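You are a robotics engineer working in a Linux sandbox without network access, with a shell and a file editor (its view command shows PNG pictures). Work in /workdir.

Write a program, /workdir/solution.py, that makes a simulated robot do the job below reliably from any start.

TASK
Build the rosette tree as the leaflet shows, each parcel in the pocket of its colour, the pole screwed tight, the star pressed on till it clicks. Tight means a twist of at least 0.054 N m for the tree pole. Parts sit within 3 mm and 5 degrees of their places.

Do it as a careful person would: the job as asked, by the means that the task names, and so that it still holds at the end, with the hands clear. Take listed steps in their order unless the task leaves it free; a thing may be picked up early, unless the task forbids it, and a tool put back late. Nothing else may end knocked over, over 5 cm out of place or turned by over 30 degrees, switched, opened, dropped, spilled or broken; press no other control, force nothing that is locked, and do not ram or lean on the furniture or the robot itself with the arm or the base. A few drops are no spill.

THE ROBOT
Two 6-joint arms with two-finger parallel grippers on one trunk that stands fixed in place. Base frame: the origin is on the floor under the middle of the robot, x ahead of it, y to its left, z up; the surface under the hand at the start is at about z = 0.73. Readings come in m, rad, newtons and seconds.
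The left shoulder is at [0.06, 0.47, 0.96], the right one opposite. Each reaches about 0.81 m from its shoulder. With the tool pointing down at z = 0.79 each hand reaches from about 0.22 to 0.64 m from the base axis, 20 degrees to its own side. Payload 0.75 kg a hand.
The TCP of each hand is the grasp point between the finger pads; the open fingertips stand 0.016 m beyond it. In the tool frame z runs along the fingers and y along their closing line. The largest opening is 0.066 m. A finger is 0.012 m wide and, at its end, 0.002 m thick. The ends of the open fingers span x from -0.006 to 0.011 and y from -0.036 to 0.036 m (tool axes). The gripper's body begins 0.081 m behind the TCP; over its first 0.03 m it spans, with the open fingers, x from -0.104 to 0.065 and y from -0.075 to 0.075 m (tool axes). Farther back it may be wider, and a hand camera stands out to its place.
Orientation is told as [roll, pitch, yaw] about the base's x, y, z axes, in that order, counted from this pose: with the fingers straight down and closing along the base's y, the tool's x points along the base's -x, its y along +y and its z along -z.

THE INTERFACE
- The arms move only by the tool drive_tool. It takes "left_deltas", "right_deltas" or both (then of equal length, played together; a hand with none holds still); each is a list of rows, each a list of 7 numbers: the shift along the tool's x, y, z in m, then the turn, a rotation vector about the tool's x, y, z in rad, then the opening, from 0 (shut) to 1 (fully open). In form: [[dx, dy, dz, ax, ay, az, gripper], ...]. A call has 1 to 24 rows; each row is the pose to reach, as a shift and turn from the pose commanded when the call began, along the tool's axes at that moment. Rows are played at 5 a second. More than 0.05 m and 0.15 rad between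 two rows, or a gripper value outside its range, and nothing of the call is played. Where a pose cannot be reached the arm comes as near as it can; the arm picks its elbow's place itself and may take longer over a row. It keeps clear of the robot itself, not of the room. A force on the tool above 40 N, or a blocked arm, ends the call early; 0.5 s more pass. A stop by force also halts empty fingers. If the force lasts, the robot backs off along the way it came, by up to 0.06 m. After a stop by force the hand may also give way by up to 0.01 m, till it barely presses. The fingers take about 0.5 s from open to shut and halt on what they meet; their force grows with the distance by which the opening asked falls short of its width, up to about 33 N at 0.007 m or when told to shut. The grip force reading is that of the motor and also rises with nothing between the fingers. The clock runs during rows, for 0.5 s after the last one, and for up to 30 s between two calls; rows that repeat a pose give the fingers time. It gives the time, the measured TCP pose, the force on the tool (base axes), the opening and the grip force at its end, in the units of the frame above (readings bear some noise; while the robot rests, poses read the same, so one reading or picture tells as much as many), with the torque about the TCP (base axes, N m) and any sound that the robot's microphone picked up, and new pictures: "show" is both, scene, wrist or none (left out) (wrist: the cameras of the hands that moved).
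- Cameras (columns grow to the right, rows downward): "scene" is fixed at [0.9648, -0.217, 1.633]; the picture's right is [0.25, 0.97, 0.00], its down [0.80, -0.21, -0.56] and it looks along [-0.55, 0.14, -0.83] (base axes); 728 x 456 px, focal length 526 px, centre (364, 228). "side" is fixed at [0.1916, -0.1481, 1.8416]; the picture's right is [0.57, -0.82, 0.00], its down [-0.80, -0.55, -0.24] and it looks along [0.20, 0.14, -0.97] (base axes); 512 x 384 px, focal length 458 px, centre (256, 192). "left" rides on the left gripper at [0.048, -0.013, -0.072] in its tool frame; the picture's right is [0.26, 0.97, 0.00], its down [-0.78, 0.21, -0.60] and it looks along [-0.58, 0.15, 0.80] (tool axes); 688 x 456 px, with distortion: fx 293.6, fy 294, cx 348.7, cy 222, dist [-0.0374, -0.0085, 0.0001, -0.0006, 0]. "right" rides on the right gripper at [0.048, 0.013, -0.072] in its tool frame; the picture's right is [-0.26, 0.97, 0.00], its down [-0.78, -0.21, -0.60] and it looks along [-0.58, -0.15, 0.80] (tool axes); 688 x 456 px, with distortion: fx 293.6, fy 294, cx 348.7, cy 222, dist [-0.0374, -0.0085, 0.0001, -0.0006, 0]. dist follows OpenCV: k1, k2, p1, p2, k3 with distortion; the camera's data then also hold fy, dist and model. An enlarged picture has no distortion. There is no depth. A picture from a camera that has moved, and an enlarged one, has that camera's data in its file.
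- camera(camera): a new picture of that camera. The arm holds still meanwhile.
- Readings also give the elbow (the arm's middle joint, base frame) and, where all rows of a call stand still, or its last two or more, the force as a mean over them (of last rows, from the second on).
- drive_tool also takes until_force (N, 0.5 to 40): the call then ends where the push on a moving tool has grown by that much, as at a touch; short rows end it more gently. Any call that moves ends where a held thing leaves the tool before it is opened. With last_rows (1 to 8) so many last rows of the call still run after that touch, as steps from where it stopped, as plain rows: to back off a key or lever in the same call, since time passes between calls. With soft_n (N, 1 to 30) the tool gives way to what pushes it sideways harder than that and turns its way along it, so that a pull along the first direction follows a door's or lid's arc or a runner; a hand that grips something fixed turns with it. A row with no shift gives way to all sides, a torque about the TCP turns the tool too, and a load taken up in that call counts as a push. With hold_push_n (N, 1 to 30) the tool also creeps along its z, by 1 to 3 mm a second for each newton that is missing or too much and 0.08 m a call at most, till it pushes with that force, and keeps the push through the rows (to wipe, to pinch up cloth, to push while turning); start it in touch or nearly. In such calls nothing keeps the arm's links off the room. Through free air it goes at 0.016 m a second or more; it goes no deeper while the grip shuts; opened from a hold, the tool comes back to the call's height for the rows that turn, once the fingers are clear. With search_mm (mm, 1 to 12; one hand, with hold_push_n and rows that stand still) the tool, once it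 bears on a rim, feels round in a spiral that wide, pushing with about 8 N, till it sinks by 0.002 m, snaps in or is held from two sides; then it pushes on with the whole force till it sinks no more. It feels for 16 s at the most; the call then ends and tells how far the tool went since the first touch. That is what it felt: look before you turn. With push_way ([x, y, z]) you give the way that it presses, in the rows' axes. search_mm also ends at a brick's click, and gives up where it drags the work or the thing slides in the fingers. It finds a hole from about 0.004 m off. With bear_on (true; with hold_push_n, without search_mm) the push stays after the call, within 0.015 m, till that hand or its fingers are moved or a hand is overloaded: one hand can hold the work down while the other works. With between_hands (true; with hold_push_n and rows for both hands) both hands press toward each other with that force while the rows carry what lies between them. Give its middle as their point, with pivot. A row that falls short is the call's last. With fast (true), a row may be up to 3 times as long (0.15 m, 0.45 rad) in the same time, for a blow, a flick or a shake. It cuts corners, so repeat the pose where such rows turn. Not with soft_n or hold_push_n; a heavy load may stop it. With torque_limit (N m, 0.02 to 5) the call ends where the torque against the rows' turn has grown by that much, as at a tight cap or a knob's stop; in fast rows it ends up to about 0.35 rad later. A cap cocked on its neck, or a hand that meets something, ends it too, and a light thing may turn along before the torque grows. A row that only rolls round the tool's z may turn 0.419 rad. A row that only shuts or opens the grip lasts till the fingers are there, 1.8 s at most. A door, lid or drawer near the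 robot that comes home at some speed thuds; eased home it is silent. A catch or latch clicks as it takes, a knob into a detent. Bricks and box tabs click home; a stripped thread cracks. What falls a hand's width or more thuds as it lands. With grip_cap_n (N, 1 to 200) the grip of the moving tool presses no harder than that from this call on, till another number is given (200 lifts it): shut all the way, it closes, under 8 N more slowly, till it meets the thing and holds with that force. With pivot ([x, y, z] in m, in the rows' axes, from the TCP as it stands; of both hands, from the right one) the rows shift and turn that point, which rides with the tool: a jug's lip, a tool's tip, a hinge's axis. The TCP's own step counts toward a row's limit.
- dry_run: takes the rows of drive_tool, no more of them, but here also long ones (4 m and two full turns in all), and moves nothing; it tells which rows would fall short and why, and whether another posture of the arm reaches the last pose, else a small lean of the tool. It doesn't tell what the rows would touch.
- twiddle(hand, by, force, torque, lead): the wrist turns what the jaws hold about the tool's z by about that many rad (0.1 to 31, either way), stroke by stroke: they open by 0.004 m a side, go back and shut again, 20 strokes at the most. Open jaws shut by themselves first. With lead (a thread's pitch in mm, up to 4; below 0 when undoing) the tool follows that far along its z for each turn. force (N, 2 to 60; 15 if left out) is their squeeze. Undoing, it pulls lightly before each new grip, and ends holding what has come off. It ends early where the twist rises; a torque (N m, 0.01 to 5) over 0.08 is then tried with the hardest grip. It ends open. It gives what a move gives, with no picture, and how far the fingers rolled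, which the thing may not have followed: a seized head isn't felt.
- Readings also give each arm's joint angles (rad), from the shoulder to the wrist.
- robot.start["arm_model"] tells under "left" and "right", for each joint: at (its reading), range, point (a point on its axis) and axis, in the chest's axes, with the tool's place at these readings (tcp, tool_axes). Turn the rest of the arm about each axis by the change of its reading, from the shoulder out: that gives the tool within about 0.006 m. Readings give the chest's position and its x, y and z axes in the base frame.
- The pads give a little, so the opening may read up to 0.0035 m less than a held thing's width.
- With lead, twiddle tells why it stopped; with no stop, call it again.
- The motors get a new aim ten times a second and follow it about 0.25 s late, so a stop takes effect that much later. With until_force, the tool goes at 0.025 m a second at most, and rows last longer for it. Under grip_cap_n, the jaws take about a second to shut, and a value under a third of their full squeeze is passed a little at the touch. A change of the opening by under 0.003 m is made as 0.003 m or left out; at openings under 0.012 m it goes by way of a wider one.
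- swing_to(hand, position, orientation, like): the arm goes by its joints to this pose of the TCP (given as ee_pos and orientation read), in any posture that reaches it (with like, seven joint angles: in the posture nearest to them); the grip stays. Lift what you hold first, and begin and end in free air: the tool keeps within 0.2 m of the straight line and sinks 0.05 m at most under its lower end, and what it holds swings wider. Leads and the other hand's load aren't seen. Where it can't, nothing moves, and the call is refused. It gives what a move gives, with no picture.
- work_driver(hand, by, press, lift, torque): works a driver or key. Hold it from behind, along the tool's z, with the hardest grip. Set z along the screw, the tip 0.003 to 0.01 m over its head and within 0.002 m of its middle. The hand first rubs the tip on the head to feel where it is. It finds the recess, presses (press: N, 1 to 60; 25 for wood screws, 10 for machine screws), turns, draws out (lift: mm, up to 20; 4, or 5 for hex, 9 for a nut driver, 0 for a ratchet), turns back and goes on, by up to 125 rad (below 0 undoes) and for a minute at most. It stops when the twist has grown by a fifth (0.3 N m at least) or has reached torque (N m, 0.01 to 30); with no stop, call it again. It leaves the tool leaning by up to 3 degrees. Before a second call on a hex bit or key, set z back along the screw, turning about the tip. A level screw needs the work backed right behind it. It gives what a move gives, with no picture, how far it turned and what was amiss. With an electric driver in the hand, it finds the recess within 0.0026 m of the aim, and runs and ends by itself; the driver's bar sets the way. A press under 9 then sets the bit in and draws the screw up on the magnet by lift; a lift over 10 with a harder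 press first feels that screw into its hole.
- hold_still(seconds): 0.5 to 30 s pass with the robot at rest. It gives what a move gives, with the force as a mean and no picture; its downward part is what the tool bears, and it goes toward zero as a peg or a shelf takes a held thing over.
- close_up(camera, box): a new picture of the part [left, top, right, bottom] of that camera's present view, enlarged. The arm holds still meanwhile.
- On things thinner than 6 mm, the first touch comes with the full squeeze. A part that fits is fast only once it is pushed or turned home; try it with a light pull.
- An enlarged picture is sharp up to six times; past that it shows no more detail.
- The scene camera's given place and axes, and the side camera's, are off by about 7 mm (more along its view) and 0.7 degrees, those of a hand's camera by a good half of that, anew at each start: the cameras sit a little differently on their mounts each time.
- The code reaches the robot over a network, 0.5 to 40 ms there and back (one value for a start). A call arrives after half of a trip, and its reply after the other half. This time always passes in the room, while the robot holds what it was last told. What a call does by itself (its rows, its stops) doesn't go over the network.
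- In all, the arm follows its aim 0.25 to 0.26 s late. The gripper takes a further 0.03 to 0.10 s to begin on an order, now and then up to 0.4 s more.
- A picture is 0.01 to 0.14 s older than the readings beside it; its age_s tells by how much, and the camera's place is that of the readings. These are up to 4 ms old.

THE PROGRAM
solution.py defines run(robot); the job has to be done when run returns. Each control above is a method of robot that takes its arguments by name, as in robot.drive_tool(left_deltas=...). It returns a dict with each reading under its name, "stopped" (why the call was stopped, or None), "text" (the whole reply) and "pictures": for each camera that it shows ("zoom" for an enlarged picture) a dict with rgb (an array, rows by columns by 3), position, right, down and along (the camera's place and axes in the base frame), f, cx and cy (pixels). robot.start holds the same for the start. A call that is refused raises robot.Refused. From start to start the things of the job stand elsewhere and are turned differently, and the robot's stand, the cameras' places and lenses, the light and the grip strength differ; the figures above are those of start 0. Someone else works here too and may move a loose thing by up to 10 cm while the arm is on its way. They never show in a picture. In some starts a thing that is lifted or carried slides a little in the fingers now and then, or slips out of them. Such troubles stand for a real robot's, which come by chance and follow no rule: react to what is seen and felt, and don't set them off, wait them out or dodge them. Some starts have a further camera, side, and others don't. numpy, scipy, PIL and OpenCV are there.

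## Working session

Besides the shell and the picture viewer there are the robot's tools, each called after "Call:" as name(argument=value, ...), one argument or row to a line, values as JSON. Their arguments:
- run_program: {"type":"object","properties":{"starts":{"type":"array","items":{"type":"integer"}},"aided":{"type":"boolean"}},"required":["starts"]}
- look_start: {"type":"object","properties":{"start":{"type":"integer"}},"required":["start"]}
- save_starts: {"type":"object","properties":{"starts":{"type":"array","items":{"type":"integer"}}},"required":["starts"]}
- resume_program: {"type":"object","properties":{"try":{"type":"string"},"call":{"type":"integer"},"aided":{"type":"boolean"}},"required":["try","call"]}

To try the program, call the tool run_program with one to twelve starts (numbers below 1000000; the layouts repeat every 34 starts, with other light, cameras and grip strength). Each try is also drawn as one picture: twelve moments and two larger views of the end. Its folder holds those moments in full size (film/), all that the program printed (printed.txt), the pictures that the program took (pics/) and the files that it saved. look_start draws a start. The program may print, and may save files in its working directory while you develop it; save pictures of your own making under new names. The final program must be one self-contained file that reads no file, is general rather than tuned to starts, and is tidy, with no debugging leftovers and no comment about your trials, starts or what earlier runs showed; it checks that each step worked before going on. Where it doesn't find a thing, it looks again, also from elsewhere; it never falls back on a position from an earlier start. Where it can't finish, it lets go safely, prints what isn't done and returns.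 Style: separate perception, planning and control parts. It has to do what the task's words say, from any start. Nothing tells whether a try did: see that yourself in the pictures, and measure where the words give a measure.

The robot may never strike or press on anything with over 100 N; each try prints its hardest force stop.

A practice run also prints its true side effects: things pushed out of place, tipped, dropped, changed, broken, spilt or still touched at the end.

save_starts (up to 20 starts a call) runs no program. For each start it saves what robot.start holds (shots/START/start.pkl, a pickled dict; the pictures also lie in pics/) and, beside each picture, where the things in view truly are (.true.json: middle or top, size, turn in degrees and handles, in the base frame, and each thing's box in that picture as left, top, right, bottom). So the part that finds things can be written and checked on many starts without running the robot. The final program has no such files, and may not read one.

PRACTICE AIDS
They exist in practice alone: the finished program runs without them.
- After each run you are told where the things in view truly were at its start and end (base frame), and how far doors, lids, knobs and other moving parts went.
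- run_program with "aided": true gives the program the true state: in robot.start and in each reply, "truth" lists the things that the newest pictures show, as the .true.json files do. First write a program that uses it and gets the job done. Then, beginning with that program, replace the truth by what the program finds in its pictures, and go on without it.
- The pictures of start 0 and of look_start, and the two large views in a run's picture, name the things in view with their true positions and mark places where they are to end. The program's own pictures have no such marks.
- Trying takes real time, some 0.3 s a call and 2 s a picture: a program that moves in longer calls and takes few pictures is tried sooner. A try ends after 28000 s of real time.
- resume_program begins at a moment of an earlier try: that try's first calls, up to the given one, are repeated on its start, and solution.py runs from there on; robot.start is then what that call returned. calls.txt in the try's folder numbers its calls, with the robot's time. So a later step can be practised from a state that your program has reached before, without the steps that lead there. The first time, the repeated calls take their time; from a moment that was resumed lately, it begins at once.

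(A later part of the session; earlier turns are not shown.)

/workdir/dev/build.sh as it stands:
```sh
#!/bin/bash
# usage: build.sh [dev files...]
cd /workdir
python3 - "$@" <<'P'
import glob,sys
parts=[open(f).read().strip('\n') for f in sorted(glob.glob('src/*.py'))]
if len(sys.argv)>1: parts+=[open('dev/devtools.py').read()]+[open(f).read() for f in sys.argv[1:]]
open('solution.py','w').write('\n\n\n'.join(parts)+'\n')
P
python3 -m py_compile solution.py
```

```bash
cd /workdir && cat runs/039_start0/log.txt | cut -c1-150; grep -n -i "heard\|stop" runs/039_start0/calls.log | cut -c1-300; ls runs/039_start0 runs/039_start0/film
```

```text
#1319 1527s ERRAND gold star right lean 1.57 cost 1.4 at [557.2 -217.1 746.7] 
#1324 1532s    g190 check_lying STAR n1 sup 0.81 d [0.8 0.3 -0.7] [2.1 0.8 0.2]
#1327 1534s       nudge [-0.0 0.1 -1.8] F [-4.4 -2.   3.3]
#1329 1536s    g191 check_lying STAR n2 sup 0.76 d [-0.1 -0.2 0.9] [-0.3 0.6 -0.0]
#1330 1537s       nudge [-0.2 -0.6 -0.4] F [-24.1  -8.6   3.2]
#1331 1542s       nudge [0.1 0.9 0.9] F [-22.7  -8.5   5. ]
#1332 1554s       nudge [0.3 0.8 2.0] F [-11.1  -1.8   5.8]
#1333 1568s       nudge [0.2 0.7 1.9] F [8.8 4.  8.2]
#1334 1580s       nudge [0.2 0.6 1.7] F [20.5  8.9  8.5]
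#1335 1590s       nudge [0.3 0.6 2.0] F [0.2 0.9 7.6]
#1336 1599s       nudge [0.5 0.7 1.9] F [8.  2.6 9. ]
#1339 1614s    grip 0.0278 11.9
#1342 1617s    g192 check_held STAR n1 sup 0.82 d [0.6 -1.7 -0.7] [-0.4 -0.7 2.7]
#1353 1630s    g193 check_pole_top POLE_TOP n2 sup 0.92 d [0.4 -0.7 3.1] [0.0 0.0 0.0]
#1356 1632s    g194 check_held STAR n1 sup 0.74 d [-0.1 0.2 0.1] [-0.2 -0.1 -0.0]
#1358 1633s       nudge [0.3 1.7 -1.4] F [1.2 1.7 5.3]
#1359 1634s       nudge [0.6 0.4 0.9] F [ 7.5 10.5 -5.3]
#1360 1635s       nudge [-0.2 1.0 -1.4] F [ 0.6 -3.   4.3]
#1361 1635s       nudge [-0.2 0.2 -0.9] F [ 9.1 13.6 -4.8]
#1362 1637s       nudge [0.2 -1.1 -0.6] F [-0.4 -1.   4.5]
#1363 1644s       nudge [0.1 -0.3 1.5] F [1.9 0.9 6.2]
#1364 1651s       nudge [0.1 -0.3 4.4] F [ 0.2 -2.5  7.2]
#1366 1657s    g195 check_held STAR n1 sup 0.74 d [0.1 0.3 0.1] [0.3 -1.1 0.0]
#1368 1662s       nudge [0.7 -1.6 -2.4] F [ -7.9 -11.5   1.8]
#1369 1663s       nudge [0.2 -1.1 -1.5] F [ -6.7 -11.9   2.7]
#1370 1664s       nudge [0.0 -0.3 -0.9] F [-6.3 -7.6  1.9]
#1371 1664s       nudge [-0.3 -0.9 -0.3] F [1.1 1.9 3.9]
#1372 1666s       nudge [0.2 -0.2 -1.5] F [ -7.4 -12.1   3.5]
#1373 1668s       nudge [-0.2 -0.0 -1.6] F [1.4 0.2 5.3]
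#1375 1672s    g196 check_held STAR n1 sup 0.79 d [0.1 -0.2 -0.1] [0.0 -0.2 0.0]
#1382 1687s    g197 check_star STAR n1 sup 0.86 d [0.9 0.1 2.4] [0.1 -0.6 -0.5]
#1386 1690s       nudge [-0.9 0.2 1.3] F [-0.5 -4.5  3.4]
#1387 1691s       nudge [-0.1 0.5 0.3] F [-6.9 -7.2  2.1]
#1388 1692s       nudge [-0.3 -0.7 -2.2] F [2.3 2.6 4.4]
#1389 1696s       nudge [0.7 0.6 2.4] F [ 0.7  0.2 -6.7]
#1390 1696s       nudge [0.6 0.8 -1.6] F [-2.3 -4.3  4.1]
#1391 1701s       nudge [0.6 -1.1 -1.9] F [ 7.5  9.  -5.4]
#1392 1703s       nudge [-0.6 0.8 -0.0] F [ 3.5  3.9 -6. ]
#1393 1705s       nudge [-0.6 -0.5 0.8] F [1.  1.7 4.7]
#1394 1709s    press 2 [-0.2 -0.2 -0.6] [1.8 3.2 7.5] []
#1395 1715s    press 4 [-0.3 -0.3 -0.8] [3.  5.2 8.8] []
#1396 1722s    press 6 [-0.4 -0.1 -1.7] [-1.3 -0.6  9.3] ['heard: snap']
#1403 1732s    g198 check_star STAR n1 sup 0.84 d [1.2 0.3 1.2] [-0.0 -0.1 0.2]
#1406 1735s END
1:#1320 drive_tool {'right_deltas': 3} | t: 1496.9 ; right joints allow a turn about the tool's z of: [3.142, -2.793] ; stops so far: 1, the hardest at 40 N
2:#1321 swing_to {'hand': 'right', 'position': [0.497586756816283, -0.10373688335350634, 1.0954813021712886], 'orientation': [0.11521696246112123, -0.8556442656753365, 0.6664234821966556], 'like': [0.6531827537328524, | t: 1498.3 ; stops so far: 1, the hardest at 40 N
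3:#1322 swing_to {'hand': 'right', 'position': [0.5652421819422042, -0.258384977798163, 0.8241998892636277], 'orientation': [0.15959000756898012, 0.16693681084979795, -0.12157239835953733], 'like': [0.3186592995131247 | t: 1499.8 ; stops so far: 1, the hardest at 40 N
4:#1323 drive_tool {'right_deltas': 1} | t: 1500.5 ; right joints allow a turn about the tool's z of: [2.618, -3.316] ; stops so far: 1, the hardest at 40 N
6:#1325 swing_to {'hand': 'right', 'position': [0.5682162118220424, -0.22077756912698313, 0.8273632493374834], 'orientation': [0.19705731599267118, 0.18493017573036674, -0.09697967618180804], 'like': [0.36559590651134 | t: 1501.9 ; stops so far: 1, the hardest at 40 N
7:#1326 drive_tool {'right_deltas': 4} | t: 1503.2 ; right joints allow a turn about the tool's z of: [2.618, -3.491] ; stops so far: 1, the hardest at 40 N
8:#1327 drive_tool {'right_deltas': 2} | t: 1504.1 ; right joints allow a turn about the tool's z of: [2.618, -3.491] ; stops so far: 1, the hardest at 40 N
9:#1328 drive_tool {'right_deltas': 1} | t: 1504.8 ; right joints allow a turn about the tool's z of: [2.618, -3.491] ; stops so far: 1, the hardest at 40 N
11:#1330 drive_tool {'right_deltas': 2} | t: 1506.9 ; right joints allow a turn about the tool's z of: [2.618, -3.491] ; stops so far: 1, the hardest at 40 N
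12:#1331 drive_tool {'right_deltas': 2} | t: 1507.8 ; right joints allow a turn about the tool's z of: [2.618, -3.491] ; stops so far: 1, the hardest at 40 N
13:#1332 drive_tool {'right_deltas': 2} | t: 1508.7 ; right joints allow a turn about the tool's z of: [2.618, -3.491] ; stops so far: 1, the hardest at 40 N
14:#1333 drive_tool {'right_deltas': 2} | t: 1509.6 ; right joints allow a turn about the tool's z of: [2.618, -3.491] ; stops so far: 1, the hardest at 40 N
15:#1334 drive_tool {'right_deltas': 2} | t: 1510.5 ; right joints allow a turn about the tool's z of: [2.618, -3.491] ; stops so far: 1, the hardest at 40 N
16:#1335 drive_tool {'right_deltas': 2} | t: 1511.5 ; right joints allow a turn about the tool's z of: [2.618, -3.491] ; stops so far: 1, the hardest at 40 N
17:#1336 drive_tool {'right_deltas': 2} | t: 1512.4 ; right joints allow a turn about the tool's z of: [2.618, -3.491] ; stops so far: 1, the hardest at 40 N
18:#1337 drive_tool {'right_deltas': 1} | t: 1513.1 ; right joints allow a turn about the tool's z of: [2.618, -3.491] ; stops so far: 1, the hardest at 40 N
19:#1338 drive_tool {'right_deltas': 2} | t: 1514.2 ; right joints allow a turn about the tool's z of: [2.618, -3.491] ; stops so far: 1, the hardest at 40 N
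20:#1339 drive_tool {'right_deltas': 7, 'grip_cap_n': 14} | t: 1516.5 ; right joints allow a turn about the tool's z of: [2.618, -3.491] ; stops so far: 1, the hardest at 40 N
21:#1340 drive_tool {'right_deltas': 4} | t: 1517.8 ; right joints allow a turn about the tool's z of: [2.618, -3.491] ; stops so far: 1, the hardest at 40 N
22:#1341 drive_tool {'right_deltas': 1} | t: 1518.5 ; right joints allow a turn about the tool's z of: [2.618, -3.491] ; stops so far: 1, the hardest at 40 N
24:#1343 swing_to {'hand': 'right', 'position': [0.5269714612389567, -0.2965544909532165, 0.9443882265505872], 'orientation': [0.19268294460980118, 0.16301501710804978, -0.09780238433480232], 'like': [0.261180220635414 | t: 1522.7 ; stops so far: 1, the hardest at 40 N
25:#1344 swing_to {'hand': 'right', 'position': [0.5968493801665143, -0.08837074510346021, 1.0622297325172831], 'orientation': [0.8423148689771578, -0.9224085962423383, -0.14967196320608772], 'like': [0.547870876162398 | t: 1524.8 ; stops so far: 1, the hardest at 40 N
26:#1345 swing_to {'hand': 'right', 'position': [0.596514968915895, -0.09064242428700947, 1.1208668145046272], 'orientation': [1.2277937180746854, -1.2398505487125149, -0.798680447242785], 'like': [0.6877227625216795,  | t: 1526.1 ; stops so far: 1, the hardest at 40 N
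27:#1346 swing_to {'hand': 'right', 'position': [0.5598009574471452, -0.1464423177189572, 1.1307759095839052], 'orientation': [1.2150712985216716, -1.4363631466676907, -1.2364515776082265], 'like': [0.8282223336504697, | t: 1527.5 ; stops so far: 1, the hardest at 40 N
28:#1347 swing_to {'hand': 'right', 'position': [0.5246227114233079, -0.11562464293970653, 1.006004376503484], 'orientation': [0.8495156147574613, -1.4620986116788155, -0.8934164839767577], 'like': [0.9385229602337967, | t: 1528.4 ; stops so far: 1, the hardest at 40 N
29:#1348 drive_tool {'right_deltas': 1} | t: 1529.1 ; right joints allow a turn about the tool's z of: [3.84, -2.094] ; stops so far: 1, the hardest at 40 N
31:#1350 swing_to {'hand': 'right', 'position': [0.5259168640337847, -0.04431979827586097, 1.0488557888224237], 'orientation': [0.7908806888630261, -1.450784730391888, -0.8103603706543229], 'like': [1.014015109031216,  | t: 1530.4 ; stops so far: 1, the hardest at 40 N
32:#1351 swing_to {'hand': 'right', 'position': [0.527282126677906, -0.048674829801708744, 1.0092823305874128], 'orientation': [0.8214220874066428, -1.4593182908008369, -0.8563296129339796], 'like': [1.010582241654783, | t: 1531.2 ; stops so far: 1, the hardest at 40 N
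33:#1352 drive_tool {'right_deltas': 1} | t: 1531.9 ; right joints allow a turn about the tool's z of: [4.014, -1.92] ; stops so far: 1, the hardest at 40 N
35:#1354 swing_to {'hand': 'right', 'position': [0.5265698670520202, -0.0866104457649746, 1.050939550870799], 'orientation': [1.1525522228821432, -1.4337274065201886, -1.184678467497695], 'like': [0.9689568791625467, 0 | t: 1533.0 ; stops so far: 1, the hardest at 40 N
36:#1355 drive_tool {'right_deltas': 1} | t: 1533.8 ; right joints allow a turn about the tool's z of: [4.014, -2.094] ; stops so far: 1, the hardest at 40 N
38:#1357 drive_tool {'right_deltas': 2} | t: 1534.8 ; right joints allow a turn about the tool's z of: [3.84, -2.094] ; stops so far: 1, the hardest at 40 N
39:#1358 drive_tool {'right_deltas': 2} | t: 1535.7 ; right joints allow a turn about the tool's z of: [3.84, -2.094] ; stops so far: 1, the hardest at 40 N
40:#1359 drive_tool {'right_deltas': 2} | t: 1536.7 ; right joints allow a turn about the tool's z of: [3.84, -2.094] ; stops so far: 1, the hardest at 40 N
41:#1360 drive_tool {'right_deltas': 2} | t: 1537.6 ; right joints allow a turn about the tool's z of: [3.84, -2.094] ; stops so far: 1, the hardest at 40 N
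42:#1361 drive_tool {'right_deltas': 2} | t: 1538.5 ; right joints allow a turn about the tool's z of: [3.84, -2.094] ; stops so far: 1, the hardest at 40 N
43:#1362 drive_tool {'right_deltas': 2} | t: 1539.4 ; right joints allow a turn about the tool's z of: [3.84, -2.094] ; stops so far: 1, the hardest at 40 N
44:#1363 drive_tool {'right_deltas': 2} | t: 1540.3 ; right joints allow a turn about the tool's z of: [3.84, -2.094] ; stops so far: 1, the hardest at 40 N
45:#1364 drive_tool {'right_deltas': 2} | t: 1541.2 ; right joints allow a turn about the tool's z of: [3.84, -2.094] ; stops so far: 1, the hardest at 40 N
46:#1365 drive_tool {'right_deltas': 1} | t: 1542.0 ; right joints allow a turn about the tool's z of: [3.84, -2.094] ; stops so far: 1, the hardest at 40 N
48:#1367 drive_tool {'right_deltas': 2} | t: 1543.1 ; right joints allow a turn about the tool's z of: [4.014, -2.094] ; stops so far: 1, the hardest at 40 N
49:#1368 drive_tool {'right_deltas': 2} | t: 1544.0 ; right joints allow a turn about the tool's z of: [3.84, -2.094] ; stops so far: 1, the hardest at 40 N
50:#1369 drive_tool {'right_deltas': 2} | t: 1544.9 ; right joints allow a turn about the tool's z of: [3.84, -2.094] ; stops so far: 1, the hardest at 40 N
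51:#1370 drive_tool {'right_deltas': 2} | t: 1545.8 ; right joints allow a turn about the tool's z of: [3.84, -2.094] ; stops so far: 1, the hardest at 40 N
52:#1371 drive_tool {'right_deltas': 2} | t: 1546.8 ; right joints allow a turn about the tool's z of: [3.84, -2.094] ; stops so far: 1, the hardest at 40 N
53:#1372 drive_tool {'right_deltas': 2} | t: 1547.7 ; right joints allow a turn about the tool's z of: [3.84, -2.094] ; stops so far: 1, the hardest at 40 N
54:#1373 drive_tool {'right_deltas': 2} | t: 1548.6 ; right joints allow a turn about the tool's z of: [3.84, -2.094] ; stops so far: 1, the hardest at 40 N
55:#1374 drive_tool {'right_deltas': 1} | t: 1549.3 ; right joints allow a turn about the tool's z of: [3.84, -2.094] ; stops so far: 1, the hardest at 40 N
57:#1376 drive_tool {'right_deltas': 2} | t: 1550.4 ; right joints allow a turn about the tool's z of: [3.84, -2.094] ; stops so far: 1, the hardest at 40 N
58:#1377 drive_tool {'right_deltas': 1} | t: 1551.1 ; right joints allow a turn about the tool's z of: [3.84, -2.094] ; stops so far: 1, the hardest at 40 N
59:#1378 drive_tool {'right_deltas': 4} | t: 1552.6 ; right joints allow a turn about the tool's z of: [3.84, -2.094] ; stops so far: 1, the hardest at 40 N
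60:#1379 drive_tool {'right_deltas': 4} | t: 1553.9 ; right joints allow a turn about the tool's z of: [3.84, -2.094] ; stops so far: 1, the hardest at 40 N
61:#1380 drive_tool {'right_deltas': 1} | t: 1554.7 ; right joints allow a turn about the tool's z of: [3.84, -2.094] ; stops so far: 1, the hardest at 40 N
64:#1383 drive_tool {'right_deltas': 4} | t: 1556.4 ; right joints allow a turn about the tool's z of: [4.014, -2.094] ; stops so far: 1, the hardest at 40 N
65:#1384 drive_tool {'right_deltas': 3} | t: 1558.3 ; right joints allow a turn about the tool's z of: [4.014, -2.094] ; stops so far: 1, the hardest at 40 N
66:#1385 drive_tool {'right_deltas': 5} | t: 1559.8 ; right joints allow a turn about the tool's z of: [4.014, -1.92] ; stops so far: 1, the hardest at 40 N
67:#1386 drive_tool {'right_deltas': 2} | t: 1560.7 ; right joints allow a turn about the tool's z of: [4.014, -1.92] ; stops so far: 1, the hardest at 40 N
68:#1387 drive_tool {'right_deltas': 2} | t: 1561.7 ; right joints allow a turn about the tool's z of: [4.014, -1.92] ; stops so far: 1, the hardest at 40 N
69:#1388 drive_tool {'right_deltas': 2} | t: 1562.6 ; right joints allow a turn about the tool's z of: [4.014, -2.094] ; stops so far: 1, the hardest at 40 N
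70:#1389 drive_tool {'right_deltas': 2} | t: 1563.5 ; right joints allow a turn about the tool's z of: [4.014, -1.92] ; stops so far: 1, the hardest at 40 N
71:#1390 drive_tool {'right_deltas': 2} | t: 1564.4 ; right joints allow a turn about the tool's z of: [4.014, -1.92] ; stops so far: 1, the hardest at 40 N
72:#1391 drive_tool {'right_deltas': 2} | t: 1565.3 ; right joints allow a turn about the tool's z of: [4.014, -2.094] ; stops so far: 1, the hardest at 40 N
73:#1392 drive_tool {'right_deltas': 2} | t: 1566.2 ; right joints allow a turn about the tool's z of: [4.014, -2.094] ; stops so far: 1, the hardest at 40 N
74:#1393 drive_tool {'right_deltas': 2} | t: 1567.1 ; right joints allow a turn about the tool's z of: [4.014, -2.094] ; stops so far: 1, the hardest at 40 N
75:#1394 drive_tool {'right_deltas': 2} | t: 1568.0 ; right joints allow a turn about the tool's z of: [4.014, -2.094] ; stops so far: 1, the hardest at 40 N
76:#1395 drive_tool {'right_deltas': 2} | t: 1569.0 ; right joints allow a turn about the tool's z of: [4.014, -2.094] ; stops so far: 1, the hardest at 40 N
77:#1396 drive_tool {'right_deltas': 2} | t: 1569.9 ; right joints allow a turn about the tool's z of: [4.014, -2.094] ; heard: snap ; stops so far: 1, the hardest at 40 N
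78:#1397 drive_tool {'right_deltas': 1} | t: 1570.6 ; right joints allow a turn about the tool's z of: [4.014, -2.094] ; stops so far: 1, the hardest at 40 N
79:#1398 drive_tool {'right_deltas': 3} | t: 1571.7 ; right joints allow a turn about the tool's z of: [4.014, -1.92] ; stops so far: 1, the hardest at 40 N
80:#1399 drive_tool {'right_deltas': 4} | t: 1573.0 ; right joints allow a turn about the tool's z of: [4.014, -1.92] ; stops so far: 1, the hardest at 40 N
81:#1400 drive_tool {'right_deltas': 3} | t: 1574.3 ; right joints allow a turn about the tool's z of: [4.014, -1.92] ; stops so far: 1, the hardest at 40 N
82:#1401 drive_tool {'right_deltas': 4} | t: 1575.7 ; right joints allow a turn about the tool's z of: [3.84, -2.094] ; stops so far: 1, the hardest at 40 N
83:#1402 drive_tool {'right_deltas': 1} | t: 1576.4 ; right joints allow a turn about the tool's z of: [3.84, -2.094] ; stops so far: 1, the hardest at 40 N
85:#1404 swing_to {'hand': 'right', 'position': [0.4711487421410186, -0.08730506631379337, 1.0447249093208935], 'orientation': [0.8440960101880126, -1.4256272447669545, -0.881526287790537], 'like': [1.0709850231936369, | t: 1577.7 ; stops so far: 1, the hardest at 40 N
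86:#1405 swing_to {'hand': 'right', 'position': [0.505081028134071, -0.24945921671099403, 1.1721875770797356], 'orientation': [0.6807534735141768, -1.2125414754990445, -0.15907146480352607], 'like': [0.4011160048150199 | t: 1579.9 ; stops so far: 1, the hardest at 40 N
87:#1406 swing_to {'hand': 'right', 'position': [0.24268858053994607, -0.48932042583007823, 1.0999651398735986], 'orientation': [0.08127014394969675, -0.3004653123548695, -0.03590931302382419], 'like': [-0.264730877785 | t: 1582.1 ; stops so far: 1, the hardest at 40 N
runs/039_start0:
calls.log
calls.txt
film
film.png
gauges.pkl
log.txt
pics
printed.txt
solution.py
state_1319.pkl

runs/039_start0/film:
00_307s.png
01_367s.png
02_414s.png
03_489s.png
04_583s.png
05_687s.png
06_770s.png
07_901s.png
08_1053s.png
09_1229s.png
10_1367s.png
11_1582s.png
```

View /workdir/runs/039_start0/film.png

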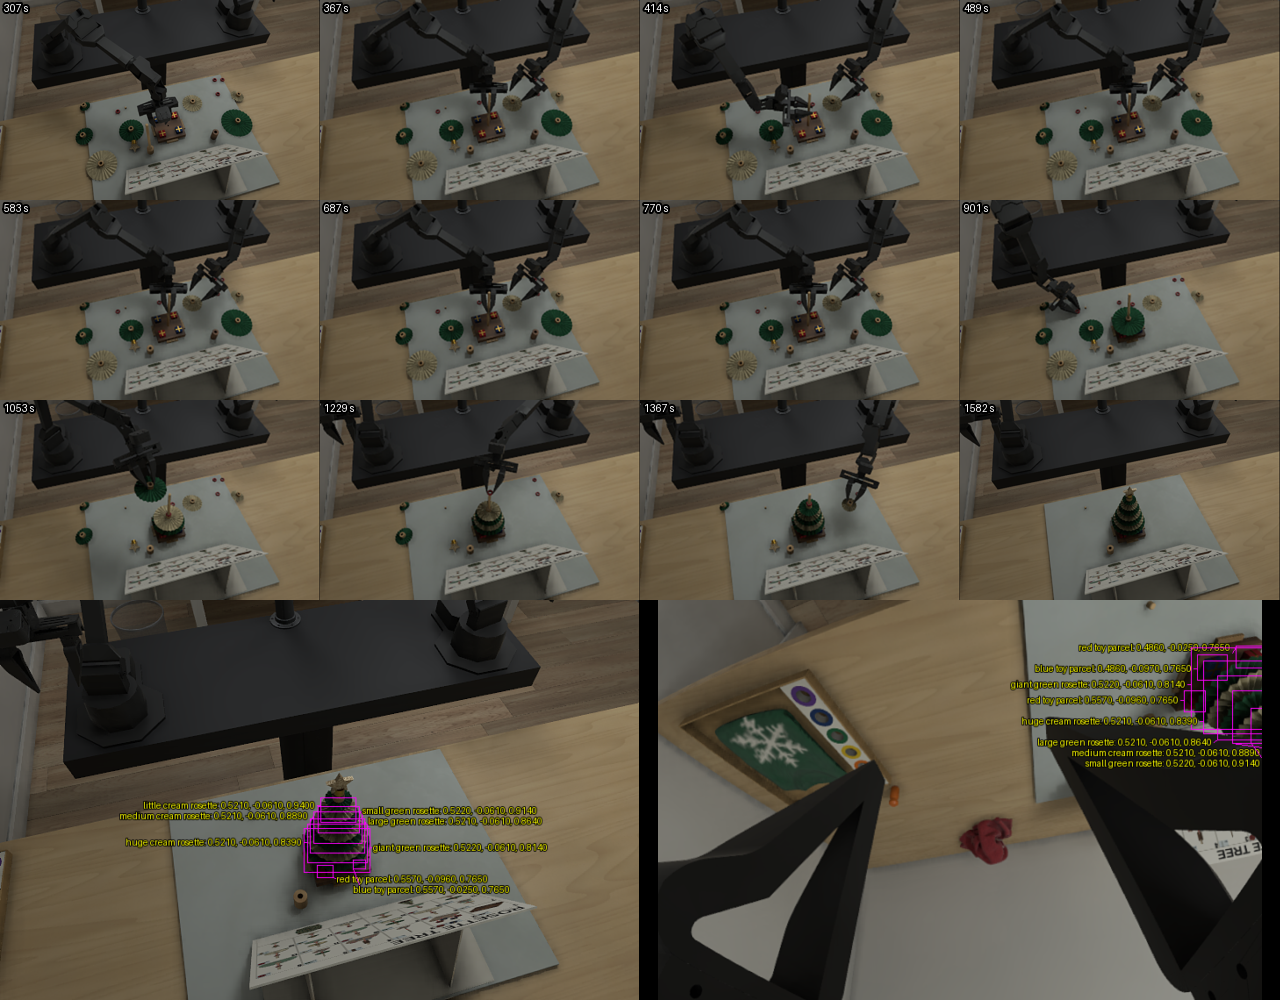

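```bash
cd /workdir && dev/build.sh dev/harness.py
```

```text
(no output)
```

Call:
run_program(
  starts=[1,4,5,6],
)

```text
start 1: the program ran to its end; ended at 1535 s after 1679 calls; force stops 1, the hardest at 40 N; side effects: none; picture: runs/040_start1/film.png
truly, at the start (base frame, m): red toy parcel middle [0.565, -0.138, 0.751], turned 140.0 degrees; blue toy parcel middle [0.38, -0.04, 0.751], turned 21.0 degrees; red toy parcel middle [0.561, -0.069, 0.751], turned -109.0 degrees; blue toy parcel middle [0.269, -0.233, 0.751], turned -56.0 degrees; tree trunk middle [0.576, 0.016, 0.764], turned 20.0 degrees; giant green rosette middle [0.525, 0.226, 0.751], turned -2.0 degrees; red spacer bead middle [0.263, 0.142, 0.744], turned 93.0 degrees; huge cream rosette middle [0.497, -0.458, 0.751], turned -18.0 degrees; red spacer bead middle [0.381, 0.114, 0.744], turned -124.0 degrees; large green rosette middle [0.442, -0.267, 0.75], turned -90.0 degrees; red spacer bead middle [0.354, 0.158, 0.744], turned -21.0 degrees; medium cream rosette middle [0.442, 0.04, 0.75], turned -90.0 degrees; red spacer bead middle [0.283, -0.119, 0.744], turned -120.0 degrees; small green rosette middle [0.277, -0.437, 0.75], turned -110.0 degrees; red spacer bead middle [0.331, -0.037, 0.744], turned -118.0 degrees; little cream rosette middle [0.387, 0.317, 0.74], turned -56.0 degrees
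truly, at the end (base frame, m): red toy parcel middle [0.435, -0.075, 0.765], turned -90.0 degrees; blue toy parcel middle [0.435, -0.147, 0.765], turned 0.0 degrees; red toy parcel middle [0.508, -0.146, 0.765], turned 0.0 degrees; blue toy parcel middle [0.507, -0.075, 0.765], turned -180.0 degrees; tree trunk middle [0.576, 0.016, 0.764], turned 20.0 degrees; giant green rosette middle [0.525, 0.226, 0.751], turned -2.0 degrees; red spacer bead middle [0.263, 0.142, 0.744], turned 93.0 degrees; huge cream rosette middle [0.497, -0.458, 0.75], turned -18.0 degrees; red spacer bead middle [0.381, 0.114, 0.744], turned -124.0 degrees; large green rosette middle [0.442, -0.267, 0.75], turned -90.0 degrees; red spacer bead middle [0.354, 0.158, 0.744], turned -21.0 degrees; medium cream rosette middle [0.442, 0.04, 0.75], turned -90.0 degrees; red spacer bead middle [0.283, -0.119, 0.744], turned -120.0 degrees; small green rosette middle [0.277, -0.437, 0.75], turned -110.0 degrees; red spacer bead middle [0.331, -0.037, 0.744], turned -118.0 degrees; little cream rosette middle [0.387, 0.317, 0.74], turned -56.0 degrees
#466 T: the left arm finds no place to look from
#503 T: the wooden pole does not sit well in the hand
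#506 T: the wooden pole does not sit well in the hand
#513 T: the right arm did not get there: stopped in row 1 (right hand): the force on the tool passed its limit at 40 N (the readings are from after the stop); the commanded pose is now the measured one
#514 T: no free route for the right arm
#515 T: no free route for the right arm
#516 T: no free route for the right arm
#517 T: no free route for the right arm
#518 T: no free route for the right arm
#523 T: the wooden pole is not where it was seen
#626 T: the wooden pole is not where it was seen
#726 T: there is no way to bring the wooden pole
#808 T: there is no way to bring the wooden pole
#889 T: there is no way to bring the wooden pole
#987 T: there is no way to bring the wooden pole
#1085 T: there is no way to bring the wooden pole
#1177 T: there is no way to bring the wooden pole
#1275 T: there is no way to bring the wooden pole
#1373 T: there is no way to bring the wooden pole
#1474 T: the wooden pole is not where it was seen
#1574 T: there is no way to bring the wooden pole
#1677 T: the wooden pole is not where it was seen
Not done (the wooden pole is not where it was seen); not in place: wooden pole, brown trunk, giant green rosette, red bead, huge cream rosette, red bead, large green rosette, red bead, medium cream rosette, red bead, small green rosette, red bead, little cream rosette, red bead, tiny green rosette, gold star
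calls 1679 real 1565s

start 4: the program ran to its end; ended at 667 s after 716 calls; force stops 0; side effects: none; picture: runs/040_start4/film.png
truly, at the start (base frame, m): red toy parcel middle [0.278, -0.178, 0.751], turned -133.0 degrees; blue toy parcel middle [0.282, -0.124, 0.751], turned 13.0 degrees; red toy parcel middle [0.378, -0.165, 0.751], turned -109.0 degrees; blue toy parcel middle [0.321, -0.228, 0.751], turned 67.0 degrees; tree trunk middle [0.63, 0.119, 0.764], turned 156.0 degrees; giant green rosette middle [0.532, 0.102, 0.751], turned -90.0 degrees; red spacer bead middle [0.298, 0.171, 0.744], turned -7.0 degrees; huge cream rosette middle [0.564, -0.487, 0.751], turned -60.0 degrees; red spacer bead middle [0.366, 0.246, 0.735], turned 133.0 degrees; large green rosette middle [0.442, -0.317, 0.75], turned -90.0 degrees; red spacer bead middle [0.35, 0.047, 0.744], turned 17.0 degrees; medium cream rosette middle [0.442, -0.01, 0.75], turned -90.0 degrees; red spacer bead middle [0.325, -0.112, 0.744], turned 172.0 degrees; small green rosette middle [0.299, -0.425, 0.75], turned -74.0 degrees; red spacer bead middle [0.367, -0.037, 0.744], turned 31.0 degrees; little cream rosette middle [0.373, 0.136, 0.749], turned 147.0 degrees
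truly, at the end (base frame, m): red toy parcel middle [0.507, -0.196, 0.765], turned 91.0 degrees; blue toy parcel middle [0.435, -0.196, 0.765], turned -91.0 degrees; red toy parcel middle [0.435, -0.125, 0.765], turned -90.0 degrees; blue toy parcel middle [0.507, -0.125, 0.765], turned 90.0 degrees; tree trunk middle [0.63, 0.119, 0.764], turned 156.0 degrees; giant green rosette middle [0.532, 0.102, 0.751], turned -90.0 degrees; red spacer bead middle [0.298, 0.171, 0.744], turned -7.0 degrees; huge cream rosette middle [0.564, -0.487, 0.751], turned -60.0 degrees; red spacer bead middle [0.366, 0.246, 0.735], turned 133.0 degrees; large green rosette middle [0.442, -0.317, 0.75], turned -90.0 degrees; red spacer bead middle [0.35, 0.047, 0.744], turned 17.0 degrees; medium cream rosette middle [0.442, -0.01, 0.75], turned -90.0 degrees; red spacer bead middle [0.325, -0.112, 0.744], turned 172.0 degrees; small green rosette middle [0.299, -0.425, 0.75], turned -74.0 degrees; red spacer bead middle [0.367, -0.037, 0.744], turned 31.0 degrees; little cream rosette middle [0.373, 0.136, 0.749], turned 147.0 degrees
#94 T: not all parts have been found
#351 T: the red parcel is not where it was seen
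#535 T: the left arm finds no place to look from
#552 T: the wooden pole is not where it was seen
#636 T: there is no way to bring the wooden pole
#716 T: there is no way to bring the wooden pole
#716 T: there is no way to bring the wooden pole
#716 T: there is no way to bring the wooden pole
#716 T: there is no way to bring the wooden pole
#716 T: there is no way to bring the wooden pole
#716 T: there is no way to bring the wooden pole
#716 T: there is no way to bring the wooden pole
#716 T: there is no way to bring the wooden pole
#716 T: there is no way to bring the wooden pole
#716 T: there is no way to bring the wooden pole
#716 T: there is no way to bring the wooden pole
#716 T: there is no way to bring the wooden pole
#716 T: there is no way to bring the wooden pole
#716 T: there is no way to bring the wooden pole
#716 T: there is no way to bring the wooden pole
#716 T: there is no way to bring the wooden pole
Not done (there is no way to bring the wooden pole); not in place: wooden pole, brown trunk, giant green rosette, red bead, huge cream rosette, red bead, large green rosette, red bead, medium cream rosette, red bead, small green rosette, red bead, little cream rosette, red bead, tiny green rosette, gold star
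calls 716 real 721s

start 5: the program ran to its end; ended at 11821 s after 5753 calls; force stops 1, the hardest at 44 N; side effects: none; picture: runs/040_start5/film.png
truly, at the start (base frame, m): red toy parcel middle [0.36, -0.136, 0.751], turned 157.0 degrees; blue toy parcel middle [0.276, 0.049, 0.751], turned -32.0 degrees; red toy parcel middle [0.569, -0.052, 0.751], turned -116.0 degrees; blue toy parcel middle [0.545, -0.234, 0.751], turned 135.0 degrees; tree trunk middle [0.567, 0.004, 0.764], turned -104.0 degrees; giant green rosette middle [0.532, 0.202, 0.751], turned -90.0 degrees; red spacer bead middle [0.443, 0.367, 0.735], turned 123.0 degrees; huge cream rosette middle [0.571, -0.416, 0.749], turned -99.0 degrees; red spacer bead middle [0.367, 0.095, 0.744], turned 81.0 degrees; large green rosette middle [0.442, -0.217, 0.75], turned -90.0 degrees; red spacer bead middle [0.251, 0.173, 0.744], turned -5.0 degrees; medium cream rosette middle [0.442, 0.09, 0.75], turned -90.0 degrees; red spacer bead middle [0.256, -0.035, 0.744], turned -129.0 degrees; small green rosette middle [0.395, -0.4, 0.75], turned 68.0 degrees; red spacer bead middle [0.302, -0.008, 0.744], turned -50.0 degrees; little cream rosette middle [0.328, 0.219, 0.749], turned 49.0 degrees
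truly, at the end (base frame, m): red toy parcel middle [0.437, -0.024, 0.765], turned -90.0 degrees; blue toy parcel middle [0.443, -0.064, 0.773], turned -73.0 degrees; red toy parcel middle [0.508, -0.095, 0.765], turned -178.0 degrees; blue toy parcel middle [0.436, -0.096, 0.766], turned -136.0 degrees; tree trunk middle [0.567, 0.004, 0.764], turned -104.0 degrees; giant green rosette middle [0.532, 0.202, 0.751], turned -90.0 degrees; red spacer bead middle [0.443, 0.367, 0.735], turned 123.0 degrees; huge cream rosette middle [0.571, -0.417, 0.749], turned -100.0 degrees; red spacer bead middle [0.367, 0.095, 0.744], turned 81.0 degrees; large green rosette middle [0.442, -0.217, 0.75], turned -90.0 degrees; red spacer bead middle [0.251, 0.173, 0.744], turned -5.0 degrees; medium cream rosette middle [0.442, 0.09, 0.75], turned -90.0 degrees; red spacer bead middle [0.256, -0.035, 0.744], turned -129.0 degrees; small green rosette middle [0.395, -0.4, 0.75], turned 68.0 degrees; red spacer bead middle [0.302, -0.008, 0.744], turned -50.0 degrees; little cream rosette middle [0.328, 0.219, 0.749], turned 49.0 degrees
#326 T: the blue parcel does not sit in its place
#480 T: the right arm did not get there: stopped in row 2 (right hand): the force on the tool passed its limit at 44 N (the readings are from after the stop); the commanded pose is now the measured one
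#507 T: the blue parcel is not where it was seen
#614 T: the blue parcel is not where it was seen
#718 T: the blue parcel cannot be brought on as it is held
#881 T: the blue parcel does not go into its pocket
#1492 T: the pole does not come tight
#1796 T: the pole does not come tight
#2100 T: the pole does not come tight
#2406 T: the pole does not come tight
#2718 T: the pole does not come tight
#3021 T: the pole does not come tight
#3321 T: the pole does not come tight
#3623 T: the pole does not come tight
#3930 T: the pole does not come tight
#4231 T: the pole does not come tight
#4538 T: the pole does not come tight
#4842 T: the pole does not come tight
#5148 T: the pole does not come tight
#5447 T: the pole does not come tight
#5746 T: the pole does not come tight
Not done (the pole does not come tight); not in place: wooden pole, brown trunk, giant green rosette, red bead, huge cream rosette, red bead, large green rosette, red bead, medium cream rosette, red bead, small green rosette, red bead, little cream rosette, red bead, tiny green rosette, gold star
calls 5751 real 8940s

start 6: the program ran to its end; ended at 2009 s after 2263 calls; force stops 0; side effects: none; picture: runs/040_start6/film.png
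truly, at the start (base frame, m): red toy parcel middle [0.413, -0.203, 0.751], turned -59.0 degrees; blue toy parcel middle [0.379, -0.14, 0.751], turned 172.0 degrees; red toy parcel middle [0.325, -0.133, 0.751], turned 25.0 degrees; blue toy parcel middle [0.345, -0.203, 0.751], turned -112.0 degrees; tree trunk middle [0.62, -0.057, 0.764], turned -116.0 degrees; giant green rosette middle [0.611, 0.173, 0.751], turned -107.0 degrees; red spacer bead middle [0.443, 0.131, 0.744], turned 127.0 degrees; huge cream rosette middle [0.504, -0.478, 0.751], turned 0.0 degrees; red spacer bead middle [0.384, 0.17, 0.744], turned 82.0 degrees; large green rosette middle [0.498, -0.331, 0.75], turned 127.0 degrees; red spacer bead middle [0.316, 0.179, 0.744], turned 52.0 degrees; medium cream rosette middle [0.492, -0.01, 0.75], turned -90.0 degrees; red spacer bead middle [0.392, -0.056, 0.744], turned -126.0 degrees; small green rosette middle [0.391, -0.501, 0.75], turned -91.0 degrees; red spacer bead middle [0.616, -0.112, 0.744], turned 28.0 degrees; little cream rosette middle [0.459, 0.214, 0.745], turned -73.0 degrees
truly, at the end (base frame, m): red toy parcel middle [0.486, -0.123, 0.769], turned -179.0 degrees; blue toy parcel middle [0.487, -0.196, 0.765], turned -180.0 degrees; red toy parcel middle [0.558, -0.196, 0.765], turned -89.0 degrees; blue toy parcel middle [0.559, -0.124, 0.765], turned -89.0 degrees; tree trunk middle [0.62, -0.057, 0.764], turned -116.0 degrees; giant green rosette middle [0.611, 0.173, 0.751], turned -107.0 degrees; red spacer bead middle [0.443, 0.131, 0.744], turned 127.0 degrees; huge cream rosette middle [0.504, -0.478, 0.751], turned 0.0 degrees; red spacer bead middle [0.384, 0.17, 0.744], turned 82.0 degrees; large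 green rosette middle [0.498, -0.331, 0.75], turned 127.0 degrees; red spacer bead middle [0.316, 0.179, 0.744], turned 52.0 degrees; medium cream rosette middle [0.492, -0.01, 0.75], turned -90.0 degrees; red spacer bead middle [0.392, -0.056, 0.744], turned -126.0 degrees; small green rosette middle [0.391, -0.501, 0.75], turned -91.0 degrees; red spacer bead middle [0.349, 0.076, 0.744], turned 111.0 degrees; little cream rosette middle [0.459, 0.214, 0.745], turned -73.0 degrees
#94 T: not all parts have been found
#542 T: the left arm finds no place to look from
#687 T: the left arm finds no place to look from
#704 T: the wooden pole is not where it was seen
#788 T: there is no way to bring the wooden pole
#869 T: there is no way to bring the wooden pole
#967 T: there is no way to bring the wooden pole
#1065 T: there is no way to bring the wooden pole
#1157 T: there is no way to bring the wooden pole
#1255 T: there is no way to bring the wooden pole
#1353 T: there is no way to bring the wooden pole
#1449 T: there is no way to bring the wooden pole
#1547 T: there is no way to bring the wooden pole
#1645 T: there is no way to bring the wooden pole
#1725 T: there is no way to bring the wooden pole
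#1811 T: there is no way to bring the wooden pole
#1909 T: there is no way to bring the wooden pole
#2007 T: there is no way to bring the wooden pole
#2079 T: there is no way to bring the wooden pole
#2177 T: there is no way to bring the wooden pole
#2263 T: there is no way to bring the wooden pole
Not done (there is no way to bring the wooden pole); not in place: wooden pole, brown trunk, giant green rosette, red bead, huge cream rosette, red bead, large green rosette, red bead, medium cream rosette, red bead, small green rosette, red bead, little cream rosette, red bead, tiny green rosette, gold star
calls 2263 real 1988s
```

```bash
cd /workdir && grep -v nudge runs/040_start1/log.txt | sed -n '/ERRAND wooden/,$p' | head -40 | cut -c1-170; echo; grep -v nudge runs/040_start5/log.txt | grep -v "check_held\|check_base" | head -50 | cut -c1-150
```

```text
#438 561s ERRAND wooden pole right lean 1.4 cost 0.0 at [557.4 -206.6 755.9] 
#443 568s    g83 check_lying POLE n1 sup 0.96 d [1.8 0.6 1.2] [0.5 -0.9 1.9]
#448 573s    g84 check_lying POLE n2 sup 0.96 d [0.9 0.3 0.8] [-0.3 0.9 9.5]
#456 583s    grip 0.0064 24.9
#459 587s    g85 check_held POLE n1 sup 0.69 d [1.3 -2.8 -1.5] [0.2 1.1 0.0]
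#463 591s    g86 check_held POLE n1 sup 0.77 d [-0.2 0.1 -1.1] [0.1 -0.2 -0.0]
#466 594s TROUBLE the left arm finds no place to look from
#470 598s    g87 check_held POLE n1 sup 0.67 d [0.0 -0.1 -0.6] [-0.1 0.1 0.0]
#483 625s    g88 check_lying POLE n1 sup 0.48 d [-4.2 4.4 0.3] [-1.4 -0.4 -0.0]
#483 625s ERRAND wooden pole right lean 1.4 cost 0.0 at [556.6 -206.0 758.2] 
#487 629s    g89 check_lying POLE n1 sup 0.48 d [-5.1 3.5 0.8] [-1.4 -0.5 -0.3]
#492 634s    g90 check_lying POLE n2 sup 0.40 d [-16.5 -8.5 0.9] [-1.0 1.3 -8.1]
#500 643s    grip 0.0052 16.9
#503 647s    g91 check_held POLE n1 sup 0.25 d [0.2 -0.7 -0.5] [0.2 -0.6 0.0]
#503 647s TROUBLE the wooden pole does not sit well in the hand
#506 649s    g92 check_held POLE n1 sup 0.23 d [0.2 -0.7 -0.8] [0.1 -0.3 0.0]
#506 649s TROUBLE the wooden pole does not sit well in the hand
#513 661s TROUBLE the right arm did not get there: stopped in row 1 (right hand): the force on the tool passed its limit at 40 N (the readings are from after the stop); t
#513 661s ERRAND wooden pole right lean 1.4 cost 0.0 at [529.3 -220.1 761.4] 
#514 664s TROUBLE no free route for the right arm
#514 665s ERRAND wooden pole right lean 1.4 cost 0.0 at [529.3 -220.1 761.4] 
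#515 670s TROUBLE no free route for the right arm
#515 670s ERRAND wooden pole right lean 1.4 cost 0.0 at [529.3 -220.1 761.4] 
#516 676s TROUBLE no free route for the right arm
#516 676s ERRAND wooden pole right lean 1.4 cost 0.0 at [529.3 -220.1 761.4] 
#517 681s TROUBLE no free route for the right arm
#517 681s ERRAND wooden pole right lean 1.4 cost 0.0 at [529.3 -220.1 761.4] 
#518 687s TROUBLE no free route for the right arm
#519 692s ERRAND wooden pole right lean 1.4 cost 0.0 at [529.3 -220.1 761.4] 
#523 700s    g93 check_lying POLE n1 sup 0.14 d [1.6 -5.4 -2.2] [0.4 -0.0 0.8]
#523 700s TROUBLE the wooden pole is not where it was seen
#621 777s SURVEY missing: []
#621 777s ERRAND wooden pole right lean 1.4 cost 0.1 at [236.7 172.5 747.2] 
#626 786s    g94 check_lying POLE n1 sup 0.19 d [-9.0 2.4 3.3] [-0.2 -0.3 -0.2]
#626 786s TROUBLE the wooden pole is not where it was seen
#726 857s SURVEY missing: ['wooden pole']
#726 857s TROUBLE there is no way to bring the wooden pole
#808 915s SURVEY missing: ['wooden pole']
#808 916s TROUBLE there is no way to bring the wooden pole
#889 975s SURVEY missing: ['wooden pole']

#94 91s SURVEY missing: []
#94 102s ERRAND red bead right lean 0.65 cost 9.9 at [579.1 -114.4 743.0] spot [324.5 -285.5 748.1]
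#100 120s    g1 check_lying BEAD n1 sup 0.89 d [-0.6 1.1 -0.2] [-0.0 -0.0 -0.0]
#106 125s    g2 check_lying BEAD n2 sup 0.69 d [0.1 -0.2 -0.2] [-0.0 -0.1 -2.6]
#115 136s    grip 0.0215 7.2
#134 154s    g5 check_lying BEAD n1 sup 0.85 d [-0.6 -1.0 1.3] [-0.0 -0.0 1.6]
#134 165s ERRAND red parcel right lean 0.35 cost 0.2 at [357.5 -139.2 750.9] 
#140 174s    g6 check_lying PARCEL n1 sup 0.81 d [0.1 -0.2 0.3] [0.1 0.1 -0.1]
#145 178s    g7 check_lying PARCEL n2 sup 0.77 d [0.1 0.0 -0.1] [0.0 0.1 0.0]
#151 183s    grip 0.0254 6.4
#176 215s    g16 check_seated PARCEL n1 sup 0.99 d [-0.6 -1.1 0.7] [-0.0 0.0 -0.3]
#176 216s ERRAND blue parcel right lean 0.35 cost 0.2 at [276.1 47.5 751.2] 
#180 220s    g17 check_lying PARCEL n1 sup 0.66 d [-1.5 -0.8 1.3] [0.1 0.1 0.0]
#185 225s    g18 check_lying PARCEL n2 sup 0.71 d [-0.1 -0.0 -0.2] [0.1 0.2 -0.4]
#191 231s    grip 0.0254 6.9
#326 438s    g57 check_seated PARCEL n1 sup 0.29 d [1.1 2.3 0.9] [0.6 2.2 -0.1]
#326 438s TROUBLE the blue parcel does not sit in its place
#424 508s SURVEY missing: ['blue parcel']
#433 520s    g58 check_seated PARCEL n2 sup 0.50 d [1.9 0.8 -2.8] [0.6 -1.5 1.2]
#433 521s ERRAND blue parcel right lean 0.35 cost 0.3 at [539.9 -241.1 749.1] 
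#440 530s    g59 check_lying PARCEL n1 sup 0.70 d [-0.5 0.6 1.2] [0.1 0.1 0.3]
#445 534s    g60 check_lying PARCEL n2 sup 0.69 d [0.0 0.4 -0.6] [0.3 0.2 -0.0]
#452 540s    grip 0.0251 7.7
#480 599s TROUBLE the right arm did not get there: stopped in row 2 (right hand): the force on the tool passed its limit at 44 N (the readings are fro
#496 633s    g68 check_lying PARCEL n1 sup 0.78 d [-4.4 -1.1 -0.3] [-0.0 0.0 0.3]
#496 635s ERRAND blue parcel right lean 0.35 cost 0.3 at [535.0 -241.0 749.4] 
#501 639s    g69 check_lying PARCEL n1 sup 0.72 d [0.0 0.0 0.4] [0.0 0.1 0.0]
#507 648s    g70 check_lying PARCEL n2 sup 0.40 d [0.0 0.1 -0.1] [0.0 0.0 0.0]
#507 648s TROUBLE the blue parcel is not where it was seen
#609 723s SURVEY missing: []
#609 724s ERRAND blue parcel right lean 0.35 cost 0.7 at [537.1 -241.6 750.3] 
#614 733s    g71 check_lying PARCEL n1 sup 0.00 d [0.2 -0.1 0.5] [0.0 0.0 0.6]
#614 733s TROUBLE the blue parcel is not where it was seen
#698 794s SURVEY missing: []
#698 795s ERRAND blue parcel right lean 0.35 cost 0.1 at [573.5 -327.1 749.6] 
#703 804s    g72 check_lying PARCEL n1 sup 0.71 d [0.6 2.9 -1.7] [-0.0 0.1 -4.6]
#708 811s    g73 check_lying PARCEL n2 sup 0.42 d [-1.2 0.4 0.5] [-0.1 0.2 -0.7]
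#715 824s    grip 0.0254 8.3
#718 828s TROUBLE the blue parcel cannot be brought on as it is held
#730 843s    g76 check_lying PARCEL n1 sup 0.85 d [1.0 2.4 -1.6] [-0.1 0.1 0.0]
#730 844s ERRAND blue parcel right lean 0.35 cost 0.1 at [573.7 -321.4 746.8] 
#734 848s    g77 check_lying PARCEL n1 sup 0.70 d [-0.4 -0.4 1.3] [-0.1 0.1 0.6]
#739 853s    g78 check_lying PARCEL n2 sup 0.47 d [-0.2 -0.2 1.4] [0.0 0.1 -0.5]
#749 870s    grip 0.0254 6.1
#881 1175s TROUBLE the blue parcel does not go into its pocket
#900 1206s    g122 check_lying PARCEL n1 sup 0.83 d [2.4 1.2 -2.1] [-0.1 0.1 -0.5]
#900 1208s ERRAND blue parcel right lean 0.35 cost 0.1 at [575.5 -320.9 747.4] 
#904 1211s    g123 check_lying PARCEL n1 sup 0.73 d [0.1 0.2 0.2] [-0.0 0.0 0.6]
#909 1216s    g124 check_lying PARCEL n2 sup 0.60 d [-0.8 -1.4 2.7] [0.0 -0.2 -0.8]
#919 1223s    grip 0.0254 7.0
```

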